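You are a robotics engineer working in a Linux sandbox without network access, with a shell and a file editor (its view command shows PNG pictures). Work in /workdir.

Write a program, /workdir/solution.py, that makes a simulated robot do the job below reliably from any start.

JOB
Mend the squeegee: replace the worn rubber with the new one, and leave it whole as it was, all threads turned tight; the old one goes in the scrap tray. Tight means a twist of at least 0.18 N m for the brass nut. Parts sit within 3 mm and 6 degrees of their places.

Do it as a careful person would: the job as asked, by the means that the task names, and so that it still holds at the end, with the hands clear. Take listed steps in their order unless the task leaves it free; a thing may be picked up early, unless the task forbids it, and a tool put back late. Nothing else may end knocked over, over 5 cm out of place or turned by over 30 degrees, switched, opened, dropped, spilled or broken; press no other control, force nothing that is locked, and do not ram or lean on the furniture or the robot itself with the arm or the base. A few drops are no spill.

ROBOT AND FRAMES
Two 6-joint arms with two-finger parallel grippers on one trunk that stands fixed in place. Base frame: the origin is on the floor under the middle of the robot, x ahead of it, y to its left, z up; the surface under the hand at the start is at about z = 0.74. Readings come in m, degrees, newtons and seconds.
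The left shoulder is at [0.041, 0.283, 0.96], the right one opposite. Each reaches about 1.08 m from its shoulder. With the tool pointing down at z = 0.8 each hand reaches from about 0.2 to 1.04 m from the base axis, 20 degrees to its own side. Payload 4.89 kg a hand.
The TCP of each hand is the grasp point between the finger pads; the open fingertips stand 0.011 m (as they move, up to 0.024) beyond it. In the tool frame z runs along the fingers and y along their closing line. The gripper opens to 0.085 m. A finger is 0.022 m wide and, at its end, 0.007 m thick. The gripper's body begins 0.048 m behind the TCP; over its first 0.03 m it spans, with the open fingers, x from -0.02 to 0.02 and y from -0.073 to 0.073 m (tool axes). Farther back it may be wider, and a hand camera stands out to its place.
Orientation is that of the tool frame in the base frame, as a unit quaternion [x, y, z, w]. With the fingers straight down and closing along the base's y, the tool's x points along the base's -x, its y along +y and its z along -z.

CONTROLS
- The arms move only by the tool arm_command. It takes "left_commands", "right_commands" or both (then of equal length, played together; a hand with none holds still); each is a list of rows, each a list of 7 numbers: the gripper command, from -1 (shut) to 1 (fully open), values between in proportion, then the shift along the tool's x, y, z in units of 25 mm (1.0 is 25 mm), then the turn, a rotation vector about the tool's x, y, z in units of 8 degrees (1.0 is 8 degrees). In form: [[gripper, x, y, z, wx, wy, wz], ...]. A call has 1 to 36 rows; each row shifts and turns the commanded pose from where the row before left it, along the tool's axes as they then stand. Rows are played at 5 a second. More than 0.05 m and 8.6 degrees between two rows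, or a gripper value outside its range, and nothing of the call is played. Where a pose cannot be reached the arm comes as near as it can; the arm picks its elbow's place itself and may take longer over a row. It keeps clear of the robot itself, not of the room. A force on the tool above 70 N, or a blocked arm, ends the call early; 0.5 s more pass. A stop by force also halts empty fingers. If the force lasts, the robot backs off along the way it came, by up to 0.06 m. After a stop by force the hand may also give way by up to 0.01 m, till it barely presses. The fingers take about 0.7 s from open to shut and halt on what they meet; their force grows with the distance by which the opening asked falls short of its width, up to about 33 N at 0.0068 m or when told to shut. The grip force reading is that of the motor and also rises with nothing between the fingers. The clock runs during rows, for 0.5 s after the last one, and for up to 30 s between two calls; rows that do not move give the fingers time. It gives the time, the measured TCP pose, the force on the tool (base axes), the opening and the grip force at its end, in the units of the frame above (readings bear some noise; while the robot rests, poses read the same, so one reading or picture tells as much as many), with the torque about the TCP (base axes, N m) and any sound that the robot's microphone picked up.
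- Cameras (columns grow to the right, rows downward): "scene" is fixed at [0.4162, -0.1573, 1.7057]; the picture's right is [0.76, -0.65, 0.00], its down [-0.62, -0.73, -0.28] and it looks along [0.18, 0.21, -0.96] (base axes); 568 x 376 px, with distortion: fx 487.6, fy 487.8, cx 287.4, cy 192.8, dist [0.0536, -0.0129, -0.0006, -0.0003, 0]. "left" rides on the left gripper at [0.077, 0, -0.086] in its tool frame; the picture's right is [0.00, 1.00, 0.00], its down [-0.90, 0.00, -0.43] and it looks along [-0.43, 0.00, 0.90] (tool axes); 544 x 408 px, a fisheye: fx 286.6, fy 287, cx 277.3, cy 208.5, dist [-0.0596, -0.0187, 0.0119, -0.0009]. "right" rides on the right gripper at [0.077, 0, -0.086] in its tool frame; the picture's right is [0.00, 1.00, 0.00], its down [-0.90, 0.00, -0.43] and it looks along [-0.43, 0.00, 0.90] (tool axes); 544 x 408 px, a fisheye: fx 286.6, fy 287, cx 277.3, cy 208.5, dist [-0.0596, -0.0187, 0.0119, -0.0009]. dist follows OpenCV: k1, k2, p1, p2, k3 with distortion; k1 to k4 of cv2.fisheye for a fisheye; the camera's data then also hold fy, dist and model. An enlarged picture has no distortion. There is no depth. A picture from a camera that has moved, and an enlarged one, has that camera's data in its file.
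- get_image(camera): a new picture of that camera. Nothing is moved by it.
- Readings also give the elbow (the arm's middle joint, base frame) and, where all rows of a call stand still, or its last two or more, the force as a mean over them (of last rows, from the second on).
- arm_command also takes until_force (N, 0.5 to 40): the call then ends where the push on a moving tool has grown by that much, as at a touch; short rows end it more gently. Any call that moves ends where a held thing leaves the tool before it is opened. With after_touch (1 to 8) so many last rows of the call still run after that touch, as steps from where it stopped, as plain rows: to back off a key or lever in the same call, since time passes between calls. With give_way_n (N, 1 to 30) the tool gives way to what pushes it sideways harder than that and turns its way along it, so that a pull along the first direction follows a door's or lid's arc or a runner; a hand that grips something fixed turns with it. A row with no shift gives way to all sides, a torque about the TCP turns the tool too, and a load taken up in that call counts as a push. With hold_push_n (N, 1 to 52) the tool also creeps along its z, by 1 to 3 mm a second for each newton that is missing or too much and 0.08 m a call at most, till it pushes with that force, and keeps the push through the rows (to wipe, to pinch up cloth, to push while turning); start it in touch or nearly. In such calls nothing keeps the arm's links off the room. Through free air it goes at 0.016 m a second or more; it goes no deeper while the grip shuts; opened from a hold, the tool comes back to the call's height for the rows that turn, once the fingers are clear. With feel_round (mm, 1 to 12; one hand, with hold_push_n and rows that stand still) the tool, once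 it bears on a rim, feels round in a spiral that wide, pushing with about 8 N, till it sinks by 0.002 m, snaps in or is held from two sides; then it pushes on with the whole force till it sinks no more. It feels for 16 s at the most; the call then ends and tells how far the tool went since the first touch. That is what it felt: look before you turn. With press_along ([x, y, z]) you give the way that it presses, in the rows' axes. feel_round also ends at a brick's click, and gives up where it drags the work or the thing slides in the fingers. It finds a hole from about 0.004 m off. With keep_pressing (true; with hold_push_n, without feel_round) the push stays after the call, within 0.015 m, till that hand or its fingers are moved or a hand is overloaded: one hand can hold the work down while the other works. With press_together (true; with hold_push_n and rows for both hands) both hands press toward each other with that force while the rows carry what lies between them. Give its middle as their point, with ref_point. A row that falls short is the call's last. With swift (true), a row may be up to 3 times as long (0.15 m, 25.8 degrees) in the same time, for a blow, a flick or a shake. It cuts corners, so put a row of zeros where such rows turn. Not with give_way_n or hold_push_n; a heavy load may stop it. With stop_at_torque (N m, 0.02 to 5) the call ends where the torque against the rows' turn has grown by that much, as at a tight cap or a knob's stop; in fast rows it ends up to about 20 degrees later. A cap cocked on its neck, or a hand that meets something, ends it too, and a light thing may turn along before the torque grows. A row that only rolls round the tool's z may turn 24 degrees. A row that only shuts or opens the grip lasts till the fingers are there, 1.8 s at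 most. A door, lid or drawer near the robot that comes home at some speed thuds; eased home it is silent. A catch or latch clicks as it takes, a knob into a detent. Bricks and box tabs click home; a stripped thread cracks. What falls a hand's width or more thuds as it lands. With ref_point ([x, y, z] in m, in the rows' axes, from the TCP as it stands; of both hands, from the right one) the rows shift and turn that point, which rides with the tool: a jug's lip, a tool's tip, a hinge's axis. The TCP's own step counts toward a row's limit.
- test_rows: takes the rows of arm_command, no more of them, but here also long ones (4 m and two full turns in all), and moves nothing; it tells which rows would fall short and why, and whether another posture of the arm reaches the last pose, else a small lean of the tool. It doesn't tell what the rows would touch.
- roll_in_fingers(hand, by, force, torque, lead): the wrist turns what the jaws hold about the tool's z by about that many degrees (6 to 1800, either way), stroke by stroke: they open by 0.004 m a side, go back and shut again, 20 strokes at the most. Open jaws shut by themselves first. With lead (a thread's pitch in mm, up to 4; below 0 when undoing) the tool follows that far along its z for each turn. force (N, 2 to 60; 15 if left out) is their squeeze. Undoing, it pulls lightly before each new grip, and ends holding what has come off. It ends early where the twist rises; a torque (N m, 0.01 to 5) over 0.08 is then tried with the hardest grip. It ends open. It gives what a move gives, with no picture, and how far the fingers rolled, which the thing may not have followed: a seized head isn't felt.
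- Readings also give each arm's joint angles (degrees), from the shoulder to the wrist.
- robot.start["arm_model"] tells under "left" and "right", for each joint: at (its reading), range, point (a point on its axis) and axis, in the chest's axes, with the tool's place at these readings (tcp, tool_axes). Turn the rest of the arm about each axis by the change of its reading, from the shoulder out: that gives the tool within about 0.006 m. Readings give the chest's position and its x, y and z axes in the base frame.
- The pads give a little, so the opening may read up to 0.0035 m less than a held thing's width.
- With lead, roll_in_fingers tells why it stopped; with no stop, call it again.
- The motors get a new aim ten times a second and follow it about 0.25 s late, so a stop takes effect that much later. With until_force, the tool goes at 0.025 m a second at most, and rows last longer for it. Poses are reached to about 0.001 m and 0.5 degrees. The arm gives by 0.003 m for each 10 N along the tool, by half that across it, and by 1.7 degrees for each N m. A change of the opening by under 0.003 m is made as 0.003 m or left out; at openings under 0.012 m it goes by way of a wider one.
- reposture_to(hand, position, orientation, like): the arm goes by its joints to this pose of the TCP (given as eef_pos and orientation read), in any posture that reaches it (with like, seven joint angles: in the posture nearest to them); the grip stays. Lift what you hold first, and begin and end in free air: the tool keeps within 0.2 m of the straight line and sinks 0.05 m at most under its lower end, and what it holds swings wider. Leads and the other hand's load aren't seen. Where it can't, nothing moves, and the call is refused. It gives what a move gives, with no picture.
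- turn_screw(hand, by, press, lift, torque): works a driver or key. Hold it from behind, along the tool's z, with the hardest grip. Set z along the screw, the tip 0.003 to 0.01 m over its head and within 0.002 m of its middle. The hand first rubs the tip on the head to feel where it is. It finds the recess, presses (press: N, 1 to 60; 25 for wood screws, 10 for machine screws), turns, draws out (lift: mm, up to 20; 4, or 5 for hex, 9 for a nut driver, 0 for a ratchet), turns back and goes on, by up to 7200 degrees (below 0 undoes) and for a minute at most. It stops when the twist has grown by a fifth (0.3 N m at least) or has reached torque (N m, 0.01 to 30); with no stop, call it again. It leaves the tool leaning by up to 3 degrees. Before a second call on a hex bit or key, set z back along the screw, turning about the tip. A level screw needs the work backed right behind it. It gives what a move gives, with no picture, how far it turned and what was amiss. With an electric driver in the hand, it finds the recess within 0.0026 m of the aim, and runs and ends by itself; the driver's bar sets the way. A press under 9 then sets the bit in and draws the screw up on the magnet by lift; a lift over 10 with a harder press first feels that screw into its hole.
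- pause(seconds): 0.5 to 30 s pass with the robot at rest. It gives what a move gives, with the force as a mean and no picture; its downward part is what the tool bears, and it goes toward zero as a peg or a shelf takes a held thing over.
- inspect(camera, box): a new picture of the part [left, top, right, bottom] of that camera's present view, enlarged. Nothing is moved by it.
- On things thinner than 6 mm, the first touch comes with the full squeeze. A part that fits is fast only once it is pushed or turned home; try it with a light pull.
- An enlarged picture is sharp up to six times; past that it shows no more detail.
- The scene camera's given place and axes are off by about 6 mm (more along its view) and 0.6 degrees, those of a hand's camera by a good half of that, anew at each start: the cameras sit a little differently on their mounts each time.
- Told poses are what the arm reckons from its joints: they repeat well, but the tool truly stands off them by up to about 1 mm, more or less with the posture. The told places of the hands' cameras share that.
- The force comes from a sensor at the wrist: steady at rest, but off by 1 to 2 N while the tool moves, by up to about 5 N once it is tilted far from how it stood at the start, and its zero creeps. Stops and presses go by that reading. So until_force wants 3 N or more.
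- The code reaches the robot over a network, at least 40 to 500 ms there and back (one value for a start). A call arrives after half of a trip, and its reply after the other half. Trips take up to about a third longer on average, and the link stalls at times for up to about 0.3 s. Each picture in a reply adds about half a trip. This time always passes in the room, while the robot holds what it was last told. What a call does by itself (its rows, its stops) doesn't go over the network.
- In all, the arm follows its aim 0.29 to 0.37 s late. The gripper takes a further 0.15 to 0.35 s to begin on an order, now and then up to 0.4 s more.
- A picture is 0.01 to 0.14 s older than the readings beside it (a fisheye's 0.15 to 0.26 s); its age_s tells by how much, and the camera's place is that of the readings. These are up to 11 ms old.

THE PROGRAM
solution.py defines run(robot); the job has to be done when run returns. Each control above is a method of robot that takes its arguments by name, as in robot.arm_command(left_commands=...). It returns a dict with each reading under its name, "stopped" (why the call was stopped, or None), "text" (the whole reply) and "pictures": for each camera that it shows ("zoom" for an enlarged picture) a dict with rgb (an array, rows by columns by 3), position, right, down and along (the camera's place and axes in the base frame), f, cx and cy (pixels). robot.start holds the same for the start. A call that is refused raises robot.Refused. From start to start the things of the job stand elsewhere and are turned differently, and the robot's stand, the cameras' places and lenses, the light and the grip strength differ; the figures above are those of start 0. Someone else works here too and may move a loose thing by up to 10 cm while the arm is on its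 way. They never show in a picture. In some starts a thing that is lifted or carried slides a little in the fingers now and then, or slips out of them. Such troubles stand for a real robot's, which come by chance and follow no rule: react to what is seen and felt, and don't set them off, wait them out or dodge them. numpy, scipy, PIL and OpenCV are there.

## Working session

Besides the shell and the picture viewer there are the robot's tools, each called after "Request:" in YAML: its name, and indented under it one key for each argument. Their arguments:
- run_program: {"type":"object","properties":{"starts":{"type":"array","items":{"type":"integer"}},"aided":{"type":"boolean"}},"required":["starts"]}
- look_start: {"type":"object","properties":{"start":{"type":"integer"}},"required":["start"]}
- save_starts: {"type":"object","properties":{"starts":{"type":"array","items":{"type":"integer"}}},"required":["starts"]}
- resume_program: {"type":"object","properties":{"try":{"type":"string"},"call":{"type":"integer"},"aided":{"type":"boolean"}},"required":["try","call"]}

Start 0 reads:
time_s: 0.0
left_eef_pos: [0.5587, 0.2151, 1.054]
left_orientation: [0.0, 1.0, 0.0, 0.0]
left_ft_force: [0.1, 0.1, -0.2]
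left_ft_torque: [-0.02, 0.03, 0.0]
left_width: 0.0853
left_finger_force: 0.1
left_joint angles: [7.9, 5.4, 0.0, 97.4, 102.8, 90.0, 7.9]
left_elbow: [0.0991, 0.4079, 1.3831]
right_eef_pos: [0.5052, -0.242, 1.0434]
right_orientation: [0.0, 1.0, 0.0, 0.001]
right_ft_force: [0.1, -0.1, 0.0]
right_ft_torque: [0.01, 0.01, 0.0]
right_width: 0.0853
right_finger_force: 0.2
right_joint angles: [5.5, -2.6, 0.0, 107.2, 104.7, 90.0, 5.5]
right_elbow: [0.0398, -0.4149, 1.3849]
chest position: [0.0, 0.0, 0.9601]
chest axes: [[1.0, 0.0, 0.0], [0.0, 1.0, 0.0], [0.0, 0.0, 1.0]]
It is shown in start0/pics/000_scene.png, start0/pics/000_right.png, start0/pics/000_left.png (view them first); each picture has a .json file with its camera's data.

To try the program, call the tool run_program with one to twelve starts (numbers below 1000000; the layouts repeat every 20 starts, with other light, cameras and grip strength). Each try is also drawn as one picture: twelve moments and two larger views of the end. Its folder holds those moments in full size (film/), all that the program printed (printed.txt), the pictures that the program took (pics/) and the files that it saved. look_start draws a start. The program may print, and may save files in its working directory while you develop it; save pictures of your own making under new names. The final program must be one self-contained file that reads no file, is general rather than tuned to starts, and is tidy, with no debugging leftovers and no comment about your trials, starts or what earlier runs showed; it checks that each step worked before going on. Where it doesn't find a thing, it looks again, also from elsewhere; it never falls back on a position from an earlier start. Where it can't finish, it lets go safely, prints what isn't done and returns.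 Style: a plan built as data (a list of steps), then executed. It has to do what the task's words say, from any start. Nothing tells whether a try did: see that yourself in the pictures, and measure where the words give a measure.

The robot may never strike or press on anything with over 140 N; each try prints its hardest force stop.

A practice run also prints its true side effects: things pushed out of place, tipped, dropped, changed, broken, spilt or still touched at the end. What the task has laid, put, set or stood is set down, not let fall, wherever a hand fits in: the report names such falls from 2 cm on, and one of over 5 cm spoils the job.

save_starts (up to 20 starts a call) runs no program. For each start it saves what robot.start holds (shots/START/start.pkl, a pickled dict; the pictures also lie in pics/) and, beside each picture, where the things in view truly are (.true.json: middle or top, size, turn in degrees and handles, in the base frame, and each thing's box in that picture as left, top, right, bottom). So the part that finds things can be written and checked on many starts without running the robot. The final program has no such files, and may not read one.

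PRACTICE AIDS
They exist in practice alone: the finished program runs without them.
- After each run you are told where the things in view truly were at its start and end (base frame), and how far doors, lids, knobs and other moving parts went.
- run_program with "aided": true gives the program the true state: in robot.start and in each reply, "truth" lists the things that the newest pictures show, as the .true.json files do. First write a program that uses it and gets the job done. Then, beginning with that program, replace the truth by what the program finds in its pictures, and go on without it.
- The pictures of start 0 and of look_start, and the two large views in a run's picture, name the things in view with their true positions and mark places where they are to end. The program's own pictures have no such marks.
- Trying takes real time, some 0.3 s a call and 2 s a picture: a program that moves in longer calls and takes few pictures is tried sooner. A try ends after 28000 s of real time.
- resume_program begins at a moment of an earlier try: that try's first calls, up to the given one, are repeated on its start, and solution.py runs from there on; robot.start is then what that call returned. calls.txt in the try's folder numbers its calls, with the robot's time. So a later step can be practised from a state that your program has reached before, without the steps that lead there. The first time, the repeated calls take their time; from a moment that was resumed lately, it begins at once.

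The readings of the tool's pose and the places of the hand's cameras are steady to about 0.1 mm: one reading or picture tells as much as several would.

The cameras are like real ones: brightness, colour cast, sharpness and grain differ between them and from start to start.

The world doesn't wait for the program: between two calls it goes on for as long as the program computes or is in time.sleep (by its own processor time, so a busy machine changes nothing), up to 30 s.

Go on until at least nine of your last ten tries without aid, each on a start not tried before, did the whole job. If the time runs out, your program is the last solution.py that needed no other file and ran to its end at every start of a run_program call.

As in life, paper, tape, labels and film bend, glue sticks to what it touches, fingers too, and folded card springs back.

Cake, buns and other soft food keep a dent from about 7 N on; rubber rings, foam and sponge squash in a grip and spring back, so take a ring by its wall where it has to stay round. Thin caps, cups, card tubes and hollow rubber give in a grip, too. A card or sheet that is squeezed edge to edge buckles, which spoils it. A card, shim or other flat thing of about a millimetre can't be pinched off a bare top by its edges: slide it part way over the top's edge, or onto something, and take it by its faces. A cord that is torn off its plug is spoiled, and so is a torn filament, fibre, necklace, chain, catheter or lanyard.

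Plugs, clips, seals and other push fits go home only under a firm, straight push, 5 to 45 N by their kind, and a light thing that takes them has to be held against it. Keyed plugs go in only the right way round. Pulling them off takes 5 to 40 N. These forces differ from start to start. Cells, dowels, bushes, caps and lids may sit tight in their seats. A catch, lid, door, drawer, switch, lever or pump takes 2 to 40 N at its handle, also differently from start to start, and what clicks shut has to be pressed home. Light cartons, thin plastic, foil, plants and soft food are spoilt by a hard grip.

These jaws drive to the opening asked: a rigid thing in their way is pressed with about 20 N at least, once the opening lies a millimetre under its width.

```bash
cd /workdir; ls -laR . | head -50; cat start0/pics/*.json; python3 -V; nproc; free -g
```

```text
.:
total 16
drwxr-xr-x  4 agent agent 4096 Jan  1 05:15 .
drwxr-xr-x 22 root  root  4096 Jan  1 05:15 ..
drwxr-xr-x  2 agent agent 4096 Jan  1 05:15 pics
drwxr-xr-x  3 agent agent 4096 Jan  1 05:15 start0

./pics:
total 8
drwxr-xr-x 2 agent agent 4096 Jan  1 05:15 .
drwxr-xr-x 4 agent agent 4096 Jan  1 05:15 ..

./start0:
total 12
drwxr-xr-x 3 agent agent 4096 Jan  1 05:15 .
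drwxr-xr-x 4 agent agent 4096 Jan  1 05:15 ..
drwxr-xr-x 2 agent agent 4096 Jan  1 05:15 pics

./start0/pics:
total 936
drwxr-xr-x 2 agent agent   4096 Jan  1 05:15 .
drwxr-xr-x 3 agent agent   4096 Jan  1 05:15 ..
-rw-r--r-- 1 agent agent    274 Jan  1  1970 000_left.json
-rw-r--r-- 1 agent agent 327060 Jan  1  1970 000_left.png
-rw-r--r-- 1 agent agent    274 Jan  1  1970 000_right.json
-rw-r--r-- 1 agent agent 294826 Jan  1  1970 000_right.png
-rw-r--r-- 1 agent agent    279 Jan  1  1970 000_scene.json
-rw-r--r-- 1 agent agent 314460 Jan  1  1970 000_scene.png
{"position": [0.4819, 0.2154, 1.1399], "right": [-0.0012, 1.0, -0.0004], "down": [0.9031, 0.0012, 0.4293], "along": [0.4293, 0.0001, -0.9031], "f": 286.6, "cx": 277.3, "cy": 208.5, "fy": 287.0, "dist": [-0.0596, -0.0187, 0.0119, -0.0009], "model": "fisheye", "age_s": 0.202}{"position": [0.4289, -0.2418, 1.1295], "right": [-0.0009, 1.0, 0.0006], "down": [0.9025, 0.0005, 0.4307], "along": [0.4307, 0.0009, -0.9025], "f": 286.6, "cx": 277.3, "cy": 208.5, "fy": 287.0, "dist": [-0.0596, -0.0187, 0.0119, -0.0009], "model": "fisheye", "age_s": 0.178}{"position": [0.4162, -0.1573, 1.7057], "right": [0.7592, -0.6508, 0.0], "down": [-0.6246, -0.7286, -0.2809], "along": [0.1828, 0.2133, -0.9597], "f": 487.6, "cx": 287.4, "cy": 192.8, "fy": 487.8, "dist": [0.0536, -0.0129, -0.0006, -0.0003, 0], "model": "radial", "age_s": 0.056}Python 3.13.15
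2
               total        used        free      shared  buff/cache   available
Mem:               3           0           3           0           0           3
Swap:              0           0           0
```

View /workdir/start0/pics/000_scene.png

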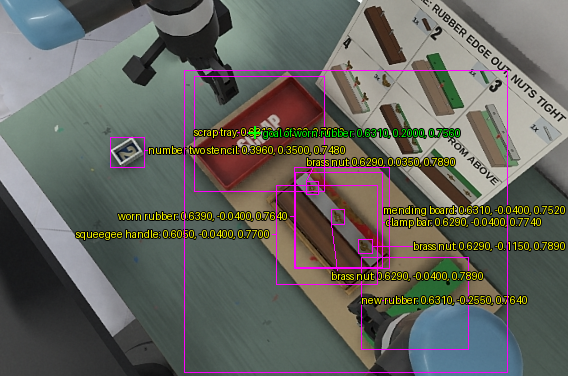

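View /workdir/start0/pics/000_right.png

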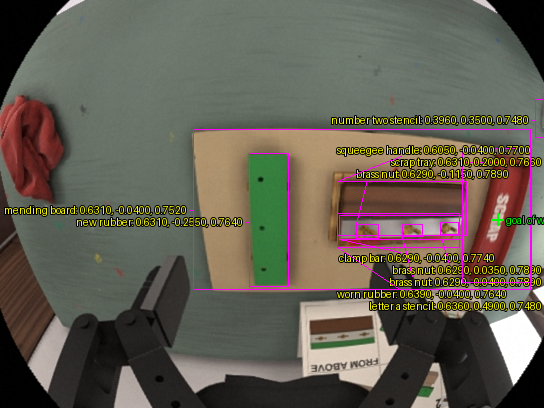

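View /workdir/start0/pics/000_left.png

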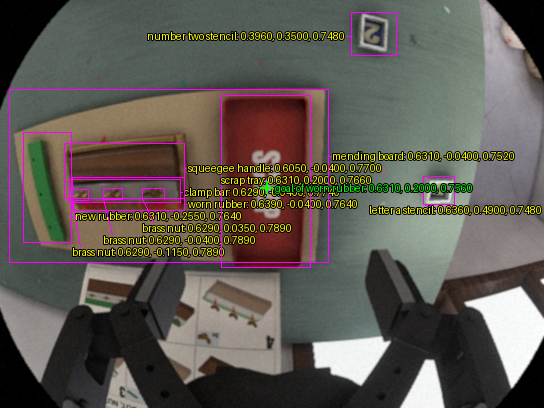

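Request:
save_starts:
  starts: [0,1,2,3,4,5,6,7,8,9,10,11,12,13,14,15,16,17,18,19]

```text
shots/0: start.pkl, pics/000_scene.true.json, pics/000_right.true.json, pics/000_left.true.json
shots/1: start.pkl, pics/000_scene.true.json, pics/000_right.true.json, pics/000_left.true.json
shots/2: start.pkl, pics/000_scene.true.json, pics/000_right.true.json, pics/000_left.true.json
shots/3: start.pkl, pics/000_scene.true.json, pics/000_right.true.json, pics/000_left.true.json
shots/4: start.pkl, pics/000_scene.true.json, pics/000_right.true.json, pics/000_left.true.json
shots/5: start.pkl, pics/000_scene.true.json, pics/000_right.true.json, pics/000_left.true.json
shots/6: start.pkl, pics/000_scene.true.json, pics/000_right.true.json, pics/000_left.true.json
shots/7: start.pkl, pics/000_scene.true.json, pics/000_right.true.json, pics/000_left.true.json
shots/8: start.pkl, pics/000_scene.true.json, pics/000_right.true.json, pics/000_left.true.json
shots/9: start.pkl, pics/000_scene.true.json, pics/000_right.true.json, pics/000_left.true.json
shots/10: start.pkl, pics/000_scene.true.json, pics/000_right.true.json, pics/000_left.true.json
shots/11: start.pkl, pics/000_scene.true.json, pics/000_right.true.json, pics/000_left.true.json
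shots/12: start.pkl, pics/000_scene.true.json, pics/000_right.true.json, pics/000_left.true.json
shots/13: start.pkl, pics/000_scene.true.json, pics/000_right.true.json, pics/000_left.true.json
shots/14: start.pkl, pics/000_scene.true.json, pics/000_right.true.json, pics/000_left.true.json
shots/15: start.pkl, pics/000_scene.true.json, pics/000_right.true.json, pics/000_left.true.json
shots/16: start.pkl, pics/000_scene.true.json, pics/000_right.true.json, pics/000_left.true.json
shots/17: start.pkl, pics/000_scene.true.json, pics/000_right.true.json, pics/000_left.true.json
shots/18: start.pkl, pics/000_scene.true.json, pics/000_right.true.json, pics/000_left.true.json
shots/19: start.pkl, pics/000_scene.true.json, pics/000_right.true.json, pics/000_left.true.json
```

```bash
cd /workdir; ls -R shots/0; cat shots/0/pics/000_scene.true.json; python3 -c "
import pickle
s=pickle.load(open('shots/0/start.pkl','rb'))
for k,v in s.items():
    if k!='pictures': print(k, repr(v))
for k,v in s['pictures'].items():
    print(k,{a:(b if a!='rgb' else b.shape) for a,b in v.items()})
"
```

```text
shots/0:
pics
start.pkl

shots/0/pics:
000_left.json
000_left.png
000_left.true.json
000_right.json
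000_right.png
000_right.true.json
000_scene.json
000_scene.png
000_scene.true.json
{"time_s": 0.0, "things": [{"name": "new rubber", "centre": [0.631, -0.255, 0.764], "size": [0.22, 0.052, 0.009], "yaw": 0.0, "tilt": 0, "foot_top_z": [0.76, 0.769], "box": [361, 257, 468, 349]}, {"name": "clamp bar", "centre": [0.629, -0.04, 0.774], "size": [0.22, 0.03, 0.01], "yaw": -90.0, "tilt": 0, "foot_top_z": [0.769, 0.779], "box": [295, 172, 382, 267]}, {"name": "brass nut", "centre": [0.629, 0.035, 0.789], "size": [0.034, 0.014, 0.02], "yaw": -90.0, "tilt": 0, "foot_top_z": [0.779, 0.799], "box": [306, 181, 318, 194]}, {"name": "brass nut", "centre": [0.629, -0.04, 0.789], "size": [0.034, 0.014, 0.02], "yaw": -90.0, "tilt": 0, "foot_top_z": [0.779, 0.799], "box": [331, 209, 344, 224]}, {"name": "brass nut", "centre": [0.629, -0.115, 0.789], "size": [0.034, 0.014, 0.02], "yaw": -90.0, "tilt": 0, "foot_top_z": [0.779, 0.799], "box": [358, 239, 372, 253]}, {"name": "worn rubber", "centre": [0.639, -0.04, 0.764], "size": [0.22, 0.052, 0.009], "yaw": -90.0, "tilt": 0, "foot_top_z": [0.76, 0.769], "box": [294, 167, 389, 268]}, {"name": "scrap", "top": [0.631, 0.2, 0.756], "size": [0.104, 0.256], "yaw": -90.0}, {"name": "scrap tray", "centre": [0.631, 0.2, 0.766], "size": [0.11, 0.262, 0.028], "yaw": -90.0, "tilt": 0, "foot_top_z": [0.752, 0.78], "box": [194, 76, 324, 191]}, {"name": "squeegee handle", "centre": [0.605, -0.04, 0.77], "size": [0.22, 0.084, 0.036], "yaw": -90.0, "tilt": 0, "foot_top_z": [0.752, 0.788], "box": [276, 185, 377, 284]}, {"name": "number two stencil", "centre": [0.396, 0.35, 0.748], "size": [0.04, 0.052, 0.016], "yaw": -94.0, "tilt": 0, "foot_top_z": [0.74, 0.756], "box": [110, 137, 144, 167]}, {"name": "mending board", "centre": [0.631, -0.04, 0.752], "size": [0.64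, 0.28, 0.024], "yaw": -90.0, "tilt": 0, "foot_top_z": [0.74, 0.764], "box": [184, 70, 507, 372]}, {"name": "letter a stencil", "centre": [0.636, 0.49, 0.748], "size": [0.04, 0.052, 0.016], "yaw": -178.0, "tilt": 0, "foot_top_z": [0.74, 0.756]}]}stopped None
text 'time_s: 0.0\nleft_eef_pos: [0.5587, 0.2151, 1.054]\nleft_orientation: [0.0, 1.0, 0.0, 0.0]\nleft_ft_force: [0.1, 0.1, -0.2]\nleft_ft_torque: [-0.02, 0.03, 0.0]\nleft_width: 0.0853\nleft_finger_force: 0.1\nleft_joint angles: [7.9, 5.4, 0.0, 97.4, 102.8, 90.0, 7.9]\nleft_elbow: [0.0991, 0.4079, 1.3831]\nright_eef_pos: [0.5052, -0.242, 1.0434]\nright_orientation: [0.0, 1.0, 0.0, 0.001]\nright_ft_force: [0.1, -0.1, 0.0]\nright_ft_torque: [0.01, 0.01, 0.0]\nright_width: 0.0853\nright_finger_force: 0.2\nright_joint angles: [5.5, -2.6, 0.0, 107.2, 104.7, 90.0, 5.5]\nright_elbow: [0.0398, -0.4149, 1.3849]\nchest position: [0.0, 0.0, 0.9601]\nchest axes: [[1.0, 0.0, 0.0], [0.0, 1.0, 0.0], [0.0, 0.0, 1.0]]'
time_s 0.0
left_eef_pos [0.5587, 0.2151, 1.054]
left_orientation [0.0, 1.0, 0.0, 0.0]
left_ft_force [0.1, 0.1, -0.2]
left_ft_torque [-0.02, 0.03, 0.0]
left_width 0.0853
left_finger_force 0.1
left_joint angles [7.9, 5.4, 0.0, 97.4, 102.8, 90.0, 7.9]
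left_elbow [0.0991, 0.4079, 1.3831]
right_eef_pos [0.5052, -0.242, 1.0434]
right_orientation [0.0, 1.0, 0.0, 0.001]
right_ft_force [0.1, -0.1, 0.0]
right_ft_torque [0.01, 0.01, 0.0]
right_width 0.0853
right_finger_force 0.2
right_joint angles [5.5, -2.6, 0.0, 107.2, 104.7, 90.0, 5.5]
right_elbow [0.0398, -0.4149, 1.3849]
chest position [0.0, 0.0, 0.9601]
chest axes [[1.0, 0.0, 0.0], [0.0, 1.0, 0.0], [0.0, 0.0, 1.0]]
arm_model {'left': {'at': [7.94, 5.42, 0.01, 97.4, 102.79, 89.97, 7.95], 'range': [[-170.0, 170.0], [-95.0, 112.0], [0.0, 0.0], [2.0, 164.0], [-66.0, 273.0], [-170.0, 170.0], [-175.0, 175.0]], 'point': [[0.06, 0.42, 0.0], [0.0409, 0.2833, 0.0], [0.0409, 0.2833, 0.0], [0.0988, 0.4075, 0.4231], [0.4774, 0.3548, 0.3361], [0.4598, 0.229, 0.3361], [0.5588, 0.2151, 0.2361]], 'axis': [[0.0, 0.0, -1.0], [0.1381, 0.9904, 0.0], [0.0, 0.0, 0.0], [0.1381, 0.9904, 0.0], [-0.1381, -0.9904, 0.0], [0.9904, -0.1381, -0.0005], [0.0005, 0.0004, 1.0]], 'slides': [False, False, False, False, False, False, False], 'tcp': [0.5587, 0.2151, 0.094], 'tool_axes': [[-1.0, -0.0002, 0.0005], [-0.0002, 1.0, -0.0004], [-0.0005, -0.0004, -1.0]]}, 'right': {'at': [5.53, -2.59, 0.0, 107.22, 104.69, 89.96, 5.54], 'range': [[-170.0, 170.0], [-95.0, 112.0], [0.0, 0.0], [2.0, 164.0], [-66.0, 273.0], [-170.0, 170.0], [-175.0, 175.0]], 'point': [[0.06, -0.42, 0.0], [0.0467, -0.2826, 0.0], [0.0467, -0.2826, 0.0], [0.0402, -0.4149, 0.4246], [0.4177, -0.3783, 0.3255], [0.4055, -0.2519, 0.3255], [0.5051, -0.2422, 0.2256]], 'axis': [[0.0, 0.0, 1.0], [-0.0964, 0.9953, 0.0], [0.0, 0.0, 0.0], [-0.0964, 0.9953, 0.0], [0.0964, -0.9953, 0.0], [-0.9953, -0.0964, -0.001], [0.0009, 0.0008, -1.0]], 'slides': [False, False, False, False, False, False, False], 'tcp': [0.5053, -0.2421, 0.0836], 'tool_axes': [[-1.0, 0.0001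, -0.0009], [0.0001, 1.0, 0.0008], [0.0009, 0.0008, -1.0]]}}
scene {'position': array([ 0.4162, -0.1573,  1.7057]), 'right': array([ 0.7592, -0.6508,  0.    ]), 'down': array([-0.6246, -0.7286, -0.2809]), 'along': array([ 0.1828,  0.2133, -0.9597]), 'f': 487.6, 'cx': 287.4, 'cy': 192.8, 'fy': 487.8, 'dist': array([ 0.0536, -0.0129, -0.0006, -0.0003,  0.    ]), 'model': 'radial', 'age_s': 0.056, 'rgb': (376, 568, 3)}
right {'position': array([ 0.4289, -0.2418,  1.1295]), 'right': array([-9.e-04,  1.e+00,  6.e-04]), 'down': array([9.025e-01, 5.000e-04, 4.307e-01]), 'along': array([ 4.307e-01,  9.000e-04, -9.025e-01]), 'f': 286.6, 'cx': 277.3, 'cy': 208.5, 'fy': 287.0, 'dist': array([-0.0596, -0.0187,  0.0119, -0.0009]), 'model': 'fisheye', 'age_s': 0.178, 'rgb': (408, 544, 3)}
left {'position': array([0.4819, 0.2154, 1.1399]), 'right': array([-1.2e-03,  1.0e+00, -4.0e-04]), 'down': array([0.9031, 0.0012, 0.4293]), 'along': array([ 4.293e-01,  1.000e-04, -9.031e-01]), 'f': 286.6, 'cx': 277.3, 'cy': 208.5, 'fy': 287.0, 'dist': array([-0.0596, -0.0187,  0.0119, -0.0009]), 'model': 'fisheye', 'age_s': 0.202, 'rgb': (408, 544, 3)}
```

```bash
cd /workdir; python3 -c "
import pickle,json,glob
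import numpy as np
from PIL import Image
for i in range(20):
    s=pickle.load(open(f'shots/{i}/start.pkl','rb'))
    th={}
    print('==',i, s['left_eef_pos'], s['right_eef_pos'], s['pictures']['scene']['position'], s.get('chest position'))
    for c in ['scene']:
        t=json.load(open(f'shots/{i}/pics/000_{c}.true.json'))
        print(type(t))
        break
ims=[]
for i in range(20):
    s=pickle.load(open(f'shots/{i}/start.pkl','rb'))
    ims.append(s['pictures']['scene']['rgb'])
print([a.shape for a in ims])
"
```

```text
== 0 [0.5587, 0.2151, 1.054] [0.5052, -0.242, 1.0434] [ 0.4162 -0.1573  1.7057] [0.0, 0.0, 0.9601]
<class 'dict'>
== 1 [0.5482, 0.2392, 1.0331] [0.6641, -0.3367, 1.0531] [ 0.3224 -0.482   1.5586] [0.0, 0.0001, 0.9599]
<class 'dict'>
== 2 [0.6221, 0.3209, 1.0325] [0.5378, -0.1559, 1.0232] [ 0.5128 -0.3218  1.5716] [-0.0002, 0.0, 0.9601]
<class 'dict'>
== 3 [0.4913, 0.2697, 1.0836] [0.5862, -0.1646, 1.1023] [0.3254 0.7332 1.3373] [0.0, -0.0002, 0.9599]
<class 'dict'>
== 4 [0.6338, 0.1796, 1.0023] [0.5876, -0.2866, 1.0806] [ 0.453  -0.1981  1.6823] [-0.0001, -0.0, 0.9599]
<class 'dict'>
== 5 [0.6279, 0.3449, 1.0959] [0.5562, -0.2385, 1.0635] [0.3479 0.6983 1.3219] [0.0, 0.0, 0.9601]
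<class 'dict'>
== 6 [0.5821, 0.237, 0.9945] [0.605, -0.2303, 1.0523] [0.4307 0.1069 1.7261] [0.0002, -0.0001, 0.9601]
<class 'dict'>
== 7 [0.5673, 0.286, 1.0539] [0.5776, -0.1843, 1.063] [ 0.3138 -0.586   1.3639] [0.0002, -0.0001, 0.96]
<class 'dict'>
== 8 [0.5591, 0.2861, 1.0695] [0.5983, -0.1395, 1.0876] [ 0.4667 -0.0439  1.7006] [0.0001, 0.0001, 0.96]
<class 'dict'>
== 9 [0.5948, 0.2138, 1.0411] [0.5155, -0.3197, 0.9945] [0.3123 0.5938 1.327 ] [-0.0, 0.0, 0.96]
<class 'dict'>
== 10 [0.5446, 0.2935, 1.0171] [0.5883, -0.2361, 1.1015] [ 0.3184 -0.0904  1.6737] [0.0001, -0.0001, 0.96]
<class 'dict'>
== 11 [0.5941, 0.3867, 1.0265] [0.5511, -0.1013, 1.0597] [ 0.0613 -0.9961  1.8001] [0.0001, 0.0001, 0.96]
<class 'dict'>
== 12 [0.611, 0.2257, 1.0485] [0.595, -0.2797, 1.0558] [0.2928 0.1208 1.6684] [-0.0001, -0.0001, 0.96]
<class 'dict'>
== 13 [0.5307, 0.1813, 1.0055] [0.5556, -0.282, 1.0188] [ 4.4660e-01 -1.0000e-04  1.7084e+00] [-0.0, 0.0001, 0.9602]
<class 'dict'>
== 14 [0.611, 0.214, 1.073] [0.5909, -0.298, 1.0226] [0.2187 0.8159 1.602 ] [0.0, -0.0, 0.96]
<class 'dict'>
== 15 [0.6142, 0.2299, 1.0265] [0.5629, -0.2634, 1.102] [ 0.3169 -0.0991  1.6748] [0.0001, 0.0001, 0.9602]
<class 'dict'>
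== 16 [0.5482, 0.2877, 1.0675] [0.66, -0.1968, 1.0483] [ 0.281  -0.2564  1.568 ] [-0.0002, 0.0001, 0.9601]
<class 'dict'>
== 17 [0.679, 0.3793, 1.0863] [0.6479, -0.2772, 1.0959] [ 0.2372 -0.3529  1.5236] [-0.0002, 0.0002, 0.96]
<class 'dict'>
== 18 [0.5703, 0.2335, 1.0757] [0.5241, -0.1974, 1.0835] [0.2438 0.9229 1.5942] [0.0, -0.0, 0.9599]
<class 'dict'>
== 19 [0.6038, 0.2219, 1.0223] [0.5321, -0.175, 1.0609] [ 0.3331 -0.8448  1.6196] [0.0001, 0.0, 0.9599]
<class 'dict'>
[(376, 568, 3), (376, 568, 3), (376, 568, 3), (376, 568, 3), (376, 568, 3), (376, 568, 3), (376, 568, 3), (376, 568, 3), (376, 568, 3), (376, 568, 3), (376, 568, 3), (376, 568, 3), (376, 568, 3), (376, 568, 3), (376, 568, 3), (376, 568, 3), (376, 568, 3), (376, 568, 3), (376, 568, 3), (376, 568, 3)]
```

```bash
cd /workdir; mkdir -p v; python3 -c "
import pickle,json,glob
import numpy as np
from PIL import Image
for i in range(20):
    th={}
    print('==',i)
    seen=set()
    for c in ['scene','left','right']:
        t=json.load(open(f'shots/{i}/pics/000_{c}.true.json'))
        for x in t['things']:
            k=(x['name'],tuple(x.get('centre',x.get('top'))))
            if k in seen: continue
            seen.add(k)
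            print('   ',x['name'],x.get('centre',x.get('top')),x['size'],x['yaw'],x.get('tilt'))
for c in ['scene','left','right']:
  for j in range(0,20,10):
    ims=[]
    for i in range(j,j+10):
        s=pickle.load(open(f'shots/{i}/start.pkl','rb'))
        ims.append(s['pictures'][c]['rgb'])
    ims+= [ims[0]*0]*2
    Image.fromarray(np.vstack([np.hstack(ims[k:k+3]) for k in range(0,12,3)])).save(f'v/{c}_{j}.png')
"
```

```text
== 0
    new rubber [0.631, -0.255, 0.764] [0.22, 0.052, 0.009] 0.0 0
    clamp bar [0.629, -0.04, 0.774] [0.22, 0.03, 0.01] -90.0 0
    brass nut [0.629, 0.035, 0.789] [0.034, 0.014, 0.02] -90.0 0
    brass nut [0.629, -0.04, 0.789] [0.034, 0.014, 0.02] -90.0 0
    brass nut [0.629, -0.115, 0.789] [0.034, 0.014, 0.02] -90.0 0
    worn rubber [0.639, -0.04, 0.764] [0.22, 0.052, 0.009] -90.0 0
    scrap [0.631, 0.2, 0.756] [0.104, 0.256] -90.0 None
    scrap tray [0.631, 0.2, 0.766] [0.11, 0.262, 0.028] -90.0 0
    squeegee handle [0.605, -0.04, 0.77] [0.22, 0.084, 0.036] -90.0 0
    number two stencil [0.396, 0.35, 0.748] [0.04, 0.052, 0.016] -94.0 0
    mending board [0.631, -0.04, 0.752] [0.64, 0.28, 0.024] -90.0 0
    letter a stencil [0.636, 0.49, 0.748] [0.04, 0.052, 0.016] -178.0 0
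== 1
    new rubber [0.631, -0.205, 0.764] [0.22, 0.052, 0.009] 0.0 0
    clamp bar [0.629, 0.01, 0.774] [0.22, 0.03, 0.01] -90.0 0
    brass nut [0.629, 0.085, 0.789] [0.034, 0.014, 0.02] -90.0 0
    brass nut [0.629, 0.01, 0.789] [0.034, 0.014, 0.02] -90.0 0
    brass nut [0.629, -0.065, 0.789] [0.034, 0.014, 0.02] -90.0 0
    worn rubber [0.639, 0.01, 0.764] [0.22, 0.052, 0.009] -90.0 0
    scrap [0.631, 0.25, 0.756] [0.104, 0.256] -90.0 None
    scrap tray [0.631, 0.25, 0.766] [0.11, 0.262, 0.028] -90.0 0
    squeegee handle [0.605, 0.01, 0.77] [0.22, 0.084, 0.036] -90.0 0
    number two stencil [0.396, 0.4, 0.748] [0.04, 0.052, 0.016] -94.0 0
    mending board [0.631, 0.01, 0.752] [0.64, 0.28, 0.024] -90.0 0
    letter a stencil [0.636, 0.54, 0.748] [0.04, 0.052, 0.016] -178.0 0
== 2
    new rubber [0.731, -0.105, 0.764] [0.22, 0.052, 0.009] 0.0 0
    clamp bar [0.729, 0.11, 0.774] [0.22, 0.03, 0.01] -90.0 0
    brass nut [0.729, 0.185, 0.789] [0.034, 0.014, 0.02] -90.0 0
    brass nut [0.729, 0.11, 0.789] [0.034, 0.014, 0.02] -90.0 0
    brass nut [0.729, 0.035, 0.789] [0.034, 0.014, 0.02] -90.0 0
    worn rubber [0.739, 0.11, 0.764] [0.22, 0.052, 0.009] -90.0 0
    scrap [0.731, 0.35, 0.756] [0.104, 0.256] -90.0 None
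    scrap tray [0.731, 0.35, 0.766] [0.11, 0.262, 0.028] -90.0 0
    squeegee handle [0.705, 0.11, 0.77] [0.22, 0.084, 0.036] -90.0 0
    number two stencil [0.496, 0.5, 0.748] [0.04, 0.052, 0.016] -94.0 0
    mending board [0.731, 0.11, 0.752] [0.64, 0.28, 0.024] -90.0 0
    squeegee leaflet [0.992, 0.179, 0.873] [0.42, 0.193, 0.265] -90.0 0
    letter a stencil [0.736, 0.64, 0.748] [0.04, 0.052, 0.016] -178.0 0
== 3
    new rubber [0.631, -0.155, 0.764] [0.22, 0.052, 0.009] 0.0 0
    clamp bar [0.629, 0.06, 0.774] [0.22, 0.03, 0.01] -90.0 0
    brass nut [0.629, 0.135, 0.789] [0.034, 0.014, 0.02] -90.0 0
    brass nut [0.629, 0.06, 0.789] [0.034, 0.014, 0.02] -90.0 0
    brass nut [0.629, -0.015, 0.789] [0.034, 0.014, 0.02] -90.0 0
    worn rubber [0.639, 0.06, 0.764] [0.22, 0.052, 0.009] -90.0 0
    scrap [0.631, 0.3, 0.756] [0.104, 0.256] -90.0 None
    scrap tray [0.631, 0.3, 0.766] [0.11, 0.262, 0.028] -90.0 0
    number two stencil [0.396, 0.45, 0.748] [0.04, 0.052, 0.016] -94.0 0
    squeegee handle [0.605, 0.06, 0.77] [0.22, 0.084, 0.036] -90.0 0
    mending board [0.631, 0.06, 0.752] [0.64, 0.28, 0.024] -90.0 0
== 4
    new rubber [0.731, -0.255, 0.764] [0.22, 0.052, 0.009] 0.0 0
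    clamp bar [0.729, -0.04, 0.774] [0.22, 0.03, 0.01] -90.0 0
    brass nut [0.729, 0.035, 0.789] [0.034, 0.014, 0.02] -90.0 0
    brass nut [0.729, -0.04, 0.789] [0.034, 0.014, 0.02] -90.0 0
    brass nut [0.729, -0.115, 0.789] [0.034, 0.014, 0.02] -90.0 0
    worn rubber [0.739, -0.04, 0.764] [0.22, 0.052, 0.009] -90.0 0
    scrap [0.731, 0.2, 0.756] [0.104, 0.256] -90.0 None
    scrap tray [0.731, 0.2, 0.766] [0.11, 0.262, 0.028] -90.0 0
    squeegee handle [0.705, -0.04, 0.77] [0.22, 0.084, 0.036] -90.0 0
    number two stencil [0.496, 0.35, 0.748] [0.04, 0.052, 0.016] -94.0 0
    mending board [0.731, -0.04, 0.752] [0.64, 0.28, 0.024] -90.0 0
    letter a stencil [0.736, 0.49, 0.748] [0.04, 0.052, 0.016] -178.0 0
== 5
    new rubber [0.731, -0.155, 0.764] [0.22, 0.052, 0.009] 0.0 0
    clamp bar [0.729, 0.06, 0.774] [0.22, 0.03, 0.01] -90.0 0
    brass nut [0.729, 0.135, 0.789] [0.034, 0.014, 0.02] -90.0 0
    brass nut [0.729, 0.06, 0.789] [0.034, 0.014, 0.02] -90.0 0
    brass nut [0.729, -0.015, 0.789] [0.034, 0.014, 0.02] -90.0 0
    worn rubber [0.739, 0.06, 0.764] [0.22, 0.052, 0.009] -90.0 0
    scrap [0.731, 0.3, 0.756] [0.104, 0.256] -90.0 None
    scrap tray [0.731, 0.3, 0.766] [0.11, 0.262, 0.028] -90.0 0
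    number two stencil [0.496, 0.45, 0.748] [0.04, 0.052, 0.016] -94.0 0
    letter a stencil [0.736, 0.59, 0.748] [0.04, 0.052, 0.016] -178.0 0
    squeegee handle [0.705, 0.06, 0.77] [0.22, 0.084, 0.036] -90.0 0
== 6
    new rubber [0.681, -0.205, 0.764] [0.22, 0.052, 0.009] 0.0 0
    clamp bar [0.679, 0.01, 0.774] [0.22, 0.03, 0.01] -90.0 0
    brass nut [0.679, 0.085, 0.789] [0.034, 0.014, 0.02] -90.0 0
    brass nut [0.679, 0.01, 0.789] [0.034, 0.014, 0.02] -90.0 0
    brass nut [0.679, -0.065, 0.789] [0.034, 0.014, 0.02] -90.0 0
    worn rubber [0.689, 0.01, 0.764] [0.22, 0.052, 0.009] -90.0 0
    scrap [0.681, 0.25, 0.756] [0.104, 0.256] -90.0 None
    scrap tray [0.681, 0.25, 0.766] [0.11, 0.262, 0.028] -90.0 0
    number two stencil [0.446, 0.4, 0.748] [0.04, 0.052, 0.016] -94.0 0
    squeegee handle [0.655, 0.01, 0.77] [0.22, 0.084, 0.036] -90.0 0
    mending board [0.681, 0.01, 0.752] [0.64, 0.28, 0.024] -90.0 0
    letter a stencil [0.686, 0.54, 0.748] [0.04, 0.052, 0.016] -178.0 0
    squeegee leaflet [0.944, -0.073, 0.873] [0.42, 0.193, 0.265] -90.0 0
== 7
    new rubber [0.631, -0.205, 0.764] [0.22, 0.052, 0.009] 0.0 0
    clamp bar [0.629, 0.01, 0.774] [0.22, 0.03, 0.01] -90.0 0
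    brass nut [0.629, 0.085, 0.789] [0.034, 0.014, 0.02] -90.0 0
    brass nut [0.629, 0.01, 0.789] [0.034, 0.014, 0.02] -90.0 0
    brass nut [0.629, -0.065, 0.789] [0.034, 0.014, 0.02] -90.0 0
    worn rubber [0.639, 0.01, 0.764] [0.22, 0.052, 0.009] -90.0 0
    scrap [0.631, 0.25, 0.756] [0.104, 0.256] -90.0 None
    scrap tray [0.631, 0.25, 0.766] [0.11, 0.262, 0.028] -90.0 0
    squeegee handle [0.605, 0.01, 0.77] [0.22, 0.084, 0.036] -90.0 0
    number two stencil [0.396, 0.4, 0.748] [0.04, 0.052, 0.016] -94.0 0
    mending board [0.631, 0.01, 0.752] [0.64, 0.28, 0.024] -90.0 0
    letter a stencil [0.636, 0.54, 0.748] [0.04, 0.052, 0.016] -178.0 0
    squeegee leaflet [0.904, -0.002, 0.873] [0.42, 0.193, 0.265] -90.0 0
== 8
    new rubber [0.731, -0.155, 0.764] [0.22, 0.052, 0.009] 0.0 0
    clamp bar [0.729, 0.06, 0.774] [0.22, 0.03, 0.01] -90.0 0
    brass nut [0.729, 0.135, 0.789] [0.034, 0.014, 0.02] -90.0 0
    brass nut [0.729, 0.06, 0.789] [0.034, 0.014, 0.02] -90.0 0
    brass nut [0.729, -0.015, 0.789] [0.034, 0.014, 0.02] -90.0 0
    worn rubber [0.739, 0.06, 0.764] [0.22, 0.052, 0.009] -90.0 0
    scrap [0.731, 0.3, 0.756] [0.104, 0.256] -90.0 None
    scrap tray [0.731, 0.3, 0.766] [0.11, 0.262, 0.028] -90.0 0
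    number two stencil [0.496, 0.45, 0.748] [0.04, 0.052, 0.016] -94.0 0
    squeegee handle [0.705, 0.06, 0.77] [0.22, 0.084, 0.036] -90.0 0
    mending board [0.731, 0.06, 0.752] [0.64, 0.28, 0.024] -90.0 0
== 9
    new rubber [0.631, -0.255, 0.764] [0.22, 0.052, 0.009] 0.0 0
    clamp bar [0.629, -0.04, 0.774] [0.22, 0.03, 0.01] -90.0 0
    brass nut [0.629, 0.035, 0.789] [0.034, 0.014, 0.02] -90.0 0
    brass nut [0.629, -0.04, 0.789] [0.034, 0.014, 0.02] -90.0 0
    brass nut [0.629, -0.115, 0.789] [0.034, 0.014, 0.02] -90.0 0
    worn rubber [0.639, -0.04, 0.764] [0.22, 0.052, 0.009] -90.0 0
    scrap [0.631, 0.2, 0.756] [0.104, 0.256] -90.0 None
    scrap tray [0.631, 0.2, 0.766] [0.11, 0.262, 0.028] -90.0 0
    squeegee handle [0.605, -0.04, 0.77] [0.22, 0.084, 0.036] -90.0 0
    number two stencil [0.396, 0.35, 0.748] [0.04, 0.052, 0.016] -94.0 0
    mending board [0.631, -0.04, 0.752] [0.64, 0.28, 0.024] -90.0 0
    letter a stencil [0.636, 0.49, 0.748] [0.04, 0.052, 0.016] -178.0 0
    squeegee leaflet [0.899, -0.028, 0.873] [0.42, 0.193, 0.265] -90.0 0
== 10
    new rubber [0.631, -0.155, 0.764] [0.22, 0.052, 0.009] 0.0 0
    clamp bar [0.629, 0.06, 0.774] [0.22, 0.03, 0.01] -90.0 0
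    brass nut [0.629, 0.135, 0.789] [0.034, 0.014, 0.02] -90.0 0
    brass nut [0.629, 0.06, 0.789] [0.034, 0.014, 0.02] -90.0 0
    brass nut [0.629, -0.015, 0.789] [0.034, 0.014, 0.02] -90.0 0
    worn rubber [0.639, 0.06, 0.764] [0.22, 0.052, 0.009] -90.0 0
    scrap [0.631, 0.3, 0.756] [0.104, 0.256] -90.0 None
    scrap tray [0.631, 0.3, 0.766] [0.11, 0.262, 0.028] -90.0 0
    number two stencil [0.396, 0.45, 0.748] [0.04, 0.052, 0.016] -94.0 0
    squeegee handle [0.605, 0.06, 0.77] [0.22, 0.084, 0.036] -90.0 0
    mending board [0.631, 0.06, 0.752] [0.64, 0.28, 0.024] -90.0 0
    letter a stencil [0.636, 0.59, 0.748] [0.04, 0.052, 0.016] -178.0 0
    squeegee leaflet [0.896, 0.087, 0.873] [0.42, 0.193, 0.265] -91.0 0
== 11
    new rubber [0.731, -0.105, 0.764] [0.22, 0.052, 0.009] 0.0 0
    clamp bar [0.729, 0.11, 0.774] [0.22, 0.03, 0.01] -90.0 0
    brass nut [0.729, 0.185, 0.789] [0.034, 0.014, 0.02] -90.0 0
    brass nut [0.729, 0.11, 0.789] [0.034, 0.014, 0.02] -90.0 0
    brass nut [0.729, 0.035, 0.789] [0.034, 0.014, 0.02] -90.0 0
    worn rubber [0.739, 0.11, 0.764] [0.22, 0.052, 0.009] -90.0 0
    scrap [0.731, 0.35, 0.756] [0.104, 0.256] -90.0 None
    scrap tray [0.731, 0.35, 0.766] [0.11, 0.262, 0.028] -90.0 0
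    number two stencil [0.496, 0.5, 0.748] [0.04, 0.052, 0.016] -94.0 0
    squeegee handle [0.705, 0.11, 0.77] [0.22, 0.084, 0.036] -90.0 0
    letter a stencil [0.736, 0.64, 0.748] [0.04, 0.052, 0.016] -178.0 0
    mending board [0.731, 0.11, 0.752] [0.64, 0.28, 0.024] -90.0 0
== 12
    new rubber [0.631, -0.205, 0.764] [0.22, 0.052, 0.009] 0.0 0
    clamp bar [0.629, 0.01, 0.774] [0.22, 0.03, 0.01] -90.0 0
    brass nut [0.629, 0.085, 0.789] [0.034, 0.014, 0.02] -90.0 0
    brass nut [0.629, 0.01, 0.789] [0.034, 0.014, 0.02] -90.0 0
    brass nut [0.629, -0.065, 0.789] [0.034, 0.014, 0.02] -90.0 0
    worn rubber [0.639, 0.01, 0.764] [0.22, 0.052, 0.009] -90.0 0
    scrap [0.631, 0.25, 0.756] [0.104, 0.256] -90.0 None
    scrap tray [0.631, 0.25, 0.766] [0.11, 0.262, 0.028] -90.0 0
    squeegee handle [0.605, 0.01, 0.77] [0.22, 0.084, 0.036] -90.0 0
    mending board [0.631, 0.01, 0.752] [0.64, 0.28, 0.024] -90.0 0
    number two stencil [0.396, 0.4, 0.748] [0.04, 0.052, 0.016] -94.0 0
    squeegee leaflet [0.894, -0.005, 0.873] [0.42, 0.193, 0.265] -91.0 0
    letter a stencil [0.636, 0.54, 0.748] [0.04, 0.052, 0.016] -178.0 0
== 13
    new rubber [0.681, -0.205, 0.764] [0.22, 0.052, 0.009] 0.0 0
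    clamp bar [0.679, 0.01, 0.774] [0.22, 0.03, 0.01] -90.0 0
    brass nut [0.679, 0.085, 0.789] [0.034, 0.014, 0.02] -90.0 0
    brass nut [0.679, 0.01, 0.789] [0.034, 0.014, 0.02] -90.0 0
    brass nut [0.679, -0.065, 0.789] [0.034, 0.014, 0.02] -90.0 0
    worn rubber [0.689, 0.01, 0.764] [0.22, 0.052, 0.009] -90.0 0
    scrap [0.681, 0.25, 0.756] [0.104, 0.256] -90.0 None
    scrap tray [0.681, 0.25, 0.766] [0.11, 0.262, 0.028] -90.0 0
    squeegee handle [0.655, 0.01, 0.77] [0.22, 0.084, 0.036] -90.0 0
    mending board [0.681, 0.01, 0.752] [0.64, 0.28, 0.024] -90.0 0
    number two stencil [0.446, 0.4, 0.748] [0.04, 0.052, 0.016] -94.0 0
== 14
    new rubber [0.631, -0.305, 0.764] [0.22, 0.052, 0.009] 0.0 0
    clamp bar [0.629, -0.09, 0.774] [0.22, 0.03, 0.01] -90.0 0
    brass nut [0.629, -0.015, 0.789] [0.034, 0.014, 0.02] -90.0 0
    brass nut [0.629, -0.09, 0.789] [0.034, 0.014, 0.02] -90.0 0
    brass nut [0.629, -0.165, 0.789] [0.034, 0.014, 0.02] -90.0 0
    worn rubber [0.639, -0.09, 0.764] [0.22, 0.052, 0.009] -90.0 0
    scrap [0.631, 0.15, 0.756] [0.104, 0.256] -90.0 None
    scrap tray [0.631, 0.15, 0.766] [0.11, 0.262, 0.028] -90.0 0
    squeegee handle [0.605, -0.09, 0.77] [0.22, 0.084, 0.036] -90.0 0
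    mending board [0.631, -0.09, 0.752] [0.64, 0.28, 0.024] -90.0 0
    letter a stencil [0.636, 0.44, 0.748] [0.04, 0.052, 0.016] -178.0 0
    number two stencil [0.396, 0.3, 0.748] [0.04, 0.052, 0.016] -94.0 0
    squeegee leaflet [0.892, -0.078, 0.873] [0.42, 0.193, 0.265] -92.0 0
== 15
    new rubber [0.631, -0.205, 0.764] [0.22, 0.052, 0.009] 0.0 0
    clamp bar [0.629, 0.01, 0.774] [0.22, 0.03, 0.01] -90.0 0
    brass nut [0.629, 0.085, 0.789] [0.034, 0.014, 0.02] -90.0 0
    brass nut [0.629, 0.01, 0.789] [0.034, 0.014, 0.02] -90.0 0
    brass nut [0.629, -0.065, 0.789] [0.034, 0.014, 0.02] -90.0 0
    worn rubber [0.639, 0.01, 0.764] [0.22, 0.052, 0.009] -90.0 0
    scrap [0.631, 0.25, 0.756] [0.104, 0.256] -90.0 None
    scrap tray [0.631, 0.25, 0.766] [0.11, 0.262, 0.028] -90.0 0
    squeegee handle [0.605, 0.01, 0.77] [0.22, 0.084, 0.036] -90.0 0
    mending board [0.631, 0.01, 0.752] [0.64, 0.28, 0.024] -90.0 0
    number two stencil [0.396, 0.4, 0.748] [0.04, 0.052, 0.016] -94.0 0
    letter a stencil [0.636, 0.54, 0.748] [0.04, 0.052, 0.016] -178.0 0
    squeegee leaflet [0.887, -0.033, 0.873] [0.42, 0.193, 0.265] -89.0 0
== 16
    new rubber [0.681, -0.155, 0.764] [0.22, 0.052, 0.009] 0.0 0
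    clamp bar [0.679, 0.06, 0.774] [0.22, 0.03, 0.01] -90.0 0
    brass nut [0.679, 0.135, 0.789] [0.034, 0.014, 0.02] -90.0 0
    brass nut [0.679, 0.06, 0.789] [0.034, 0.014, 0.02] -90.0 0
    brass nut [0.679, -0.015, 0.789] [0.034, 0.014, 0.02] -90.0 0
    worn rubber [0.689, 0.06, 0.764] [0.22, 0.052, 0.009] -90.0 0
    scrap [0.681, 0.3, 0.756] [0.104, 0.256] -90.0 None
    scrap tray [0.681, 0.3, 0.766] [0.11, 0.262, 0.028] -90.0 0
    number two stencil [0.446, 0.45, 0.748] [0.04, 0.052, 0.016] -94.0 0
    squeegee handle [0.655, 0.06, 0.77] [0.22, 0.084, 0.036] -90.0 0
    mending board [0.681, 0.06, 0.752] [0.64, 0.28, 0.024] -90.0 0
    squeegee leaflet [0.951, 0.036, 0.873] [0.42, 0.193, 0.265] -90.0 0
== 17
    new rubber [0.681, -0.155, 0.764] [0.22, 0.052, 0.009] 0.0 0
    clamp bar [0.679, 0.06, 0.774] [0.22, 0.03, 0.01] -90.0 0
    brass nut [0.679, 0.135, 0.789] [0.034, 0.014, 0.02] -90.0 0
    brass nut [0.679, 0.06, 0.789] [0.034, 0.014, 0.02] -90.0 0
    brass nut [0.679, -0.015, 0.789] [0.034, 0.014, 0.02] -90.0 0
    worn rubber [0.689, 0.06, 0.764] [0.22, 0.052, 0.009] -90.0 0
    scrap [0.681, 0.3, 0.756] [0.104, 0.256] -90.0 None
    scrap tray [0.681, 0.3, 0.766] [0.11, 0.262, 0.028] -90.0 0
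    letter a stencil [0.686, 0.59, 0.748] [0.04, 0.052, 0.016] -178.0 0
    number two stencil [0.446, 0.45, 0.748] [0.04, 0.052, 0.016] -94.0 0
== 18
    new rubber [0.631, -0.205, 0.764] [0.22, 0.052, 0.009] 0.0 0
    clamp bar [0.629, 0.01, 0.774] [0.22, 0.03, 0.01] -90.0 0
    brass nut [0.629, 0.085, 0.789] [0.034, 0.014, 0.02] -90.0 0
    brass nut [0.629, 0.01, 0.789] [0.034, 0.014, 0.02] -90.0 0
    brass nut [0.629, -0.065, 0.789] [0.034, 0.014, 0.02] -90.0 0
    worn rubber [0.639, 0.01, 0.764] [0.22, 0.052, 0.009] -90.0 0
    scrap [0.631, 0.25, 0.756] [0.104, 0.256] -90.0 None
    scrap tray [0.631, 0.25, 0.766] [0.11, 0.262, 0.028] -90.0 0
    squeegee handle [0.605, 0.01, 0.77] [0.22, 0.084, 0.036] -90.0 0
    mending board [0.631, 0.01, 0.752] [0.64, 0.28, 0.024] -90.0 0
    number two stencil [0.396, 0.4, 0.748] [0.04, 0.052, 0.016] -94.0 0
== 19
    new rubber [0.681, -0.205, 0.764] [0.22, 0.052, 0.009] 0.0 0
    clamp bar [0.679, 0.01, 0.774] [0.22, 0.03, 0.01] -90.0 0
    brass nut [0.679, 0.085, 0.789] [0.034, 0.014, 0.02] -90.0 0
    brass nut [0.679, 0.01, 0.789] [0.034, 0.014, 0.02] -90.0 0
    brass nut [0.679, -0.065, 0.789] [0.034, 0.014, 0.02] -90.0 0
    worn rubber [0.689, 0.01, 0.764] [0.22, 0.052, 0.009] -90.0 0
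    scrap [0.681, 0.25, 0.756] [0.104, 0.256] -90.0 None
    scrap tray [0.681, 0.25, 0.766] [0.11, 0.262, 0.028] -90.0 0
    squeegee handle [0.655, 0.01, 0.77] [0.22, 0.084, 0.036] -90.0 0
    mending board [0.681, 0.01, 0.752] [0.64, 0.28, 0.024] -90.0 0
    number two stencil [0.446, 0.4, 0.748] [0.04, 0.052, 0.016] -94.0 0
    squeegee leaflet [0.943, 0.047, 0.873] [0.42, 0.193, 0.265] -90.0 0
    letter a stencil [0.686, 0.54, 0.748] [0.04, 0.052, 0.016] -178.0 0
```

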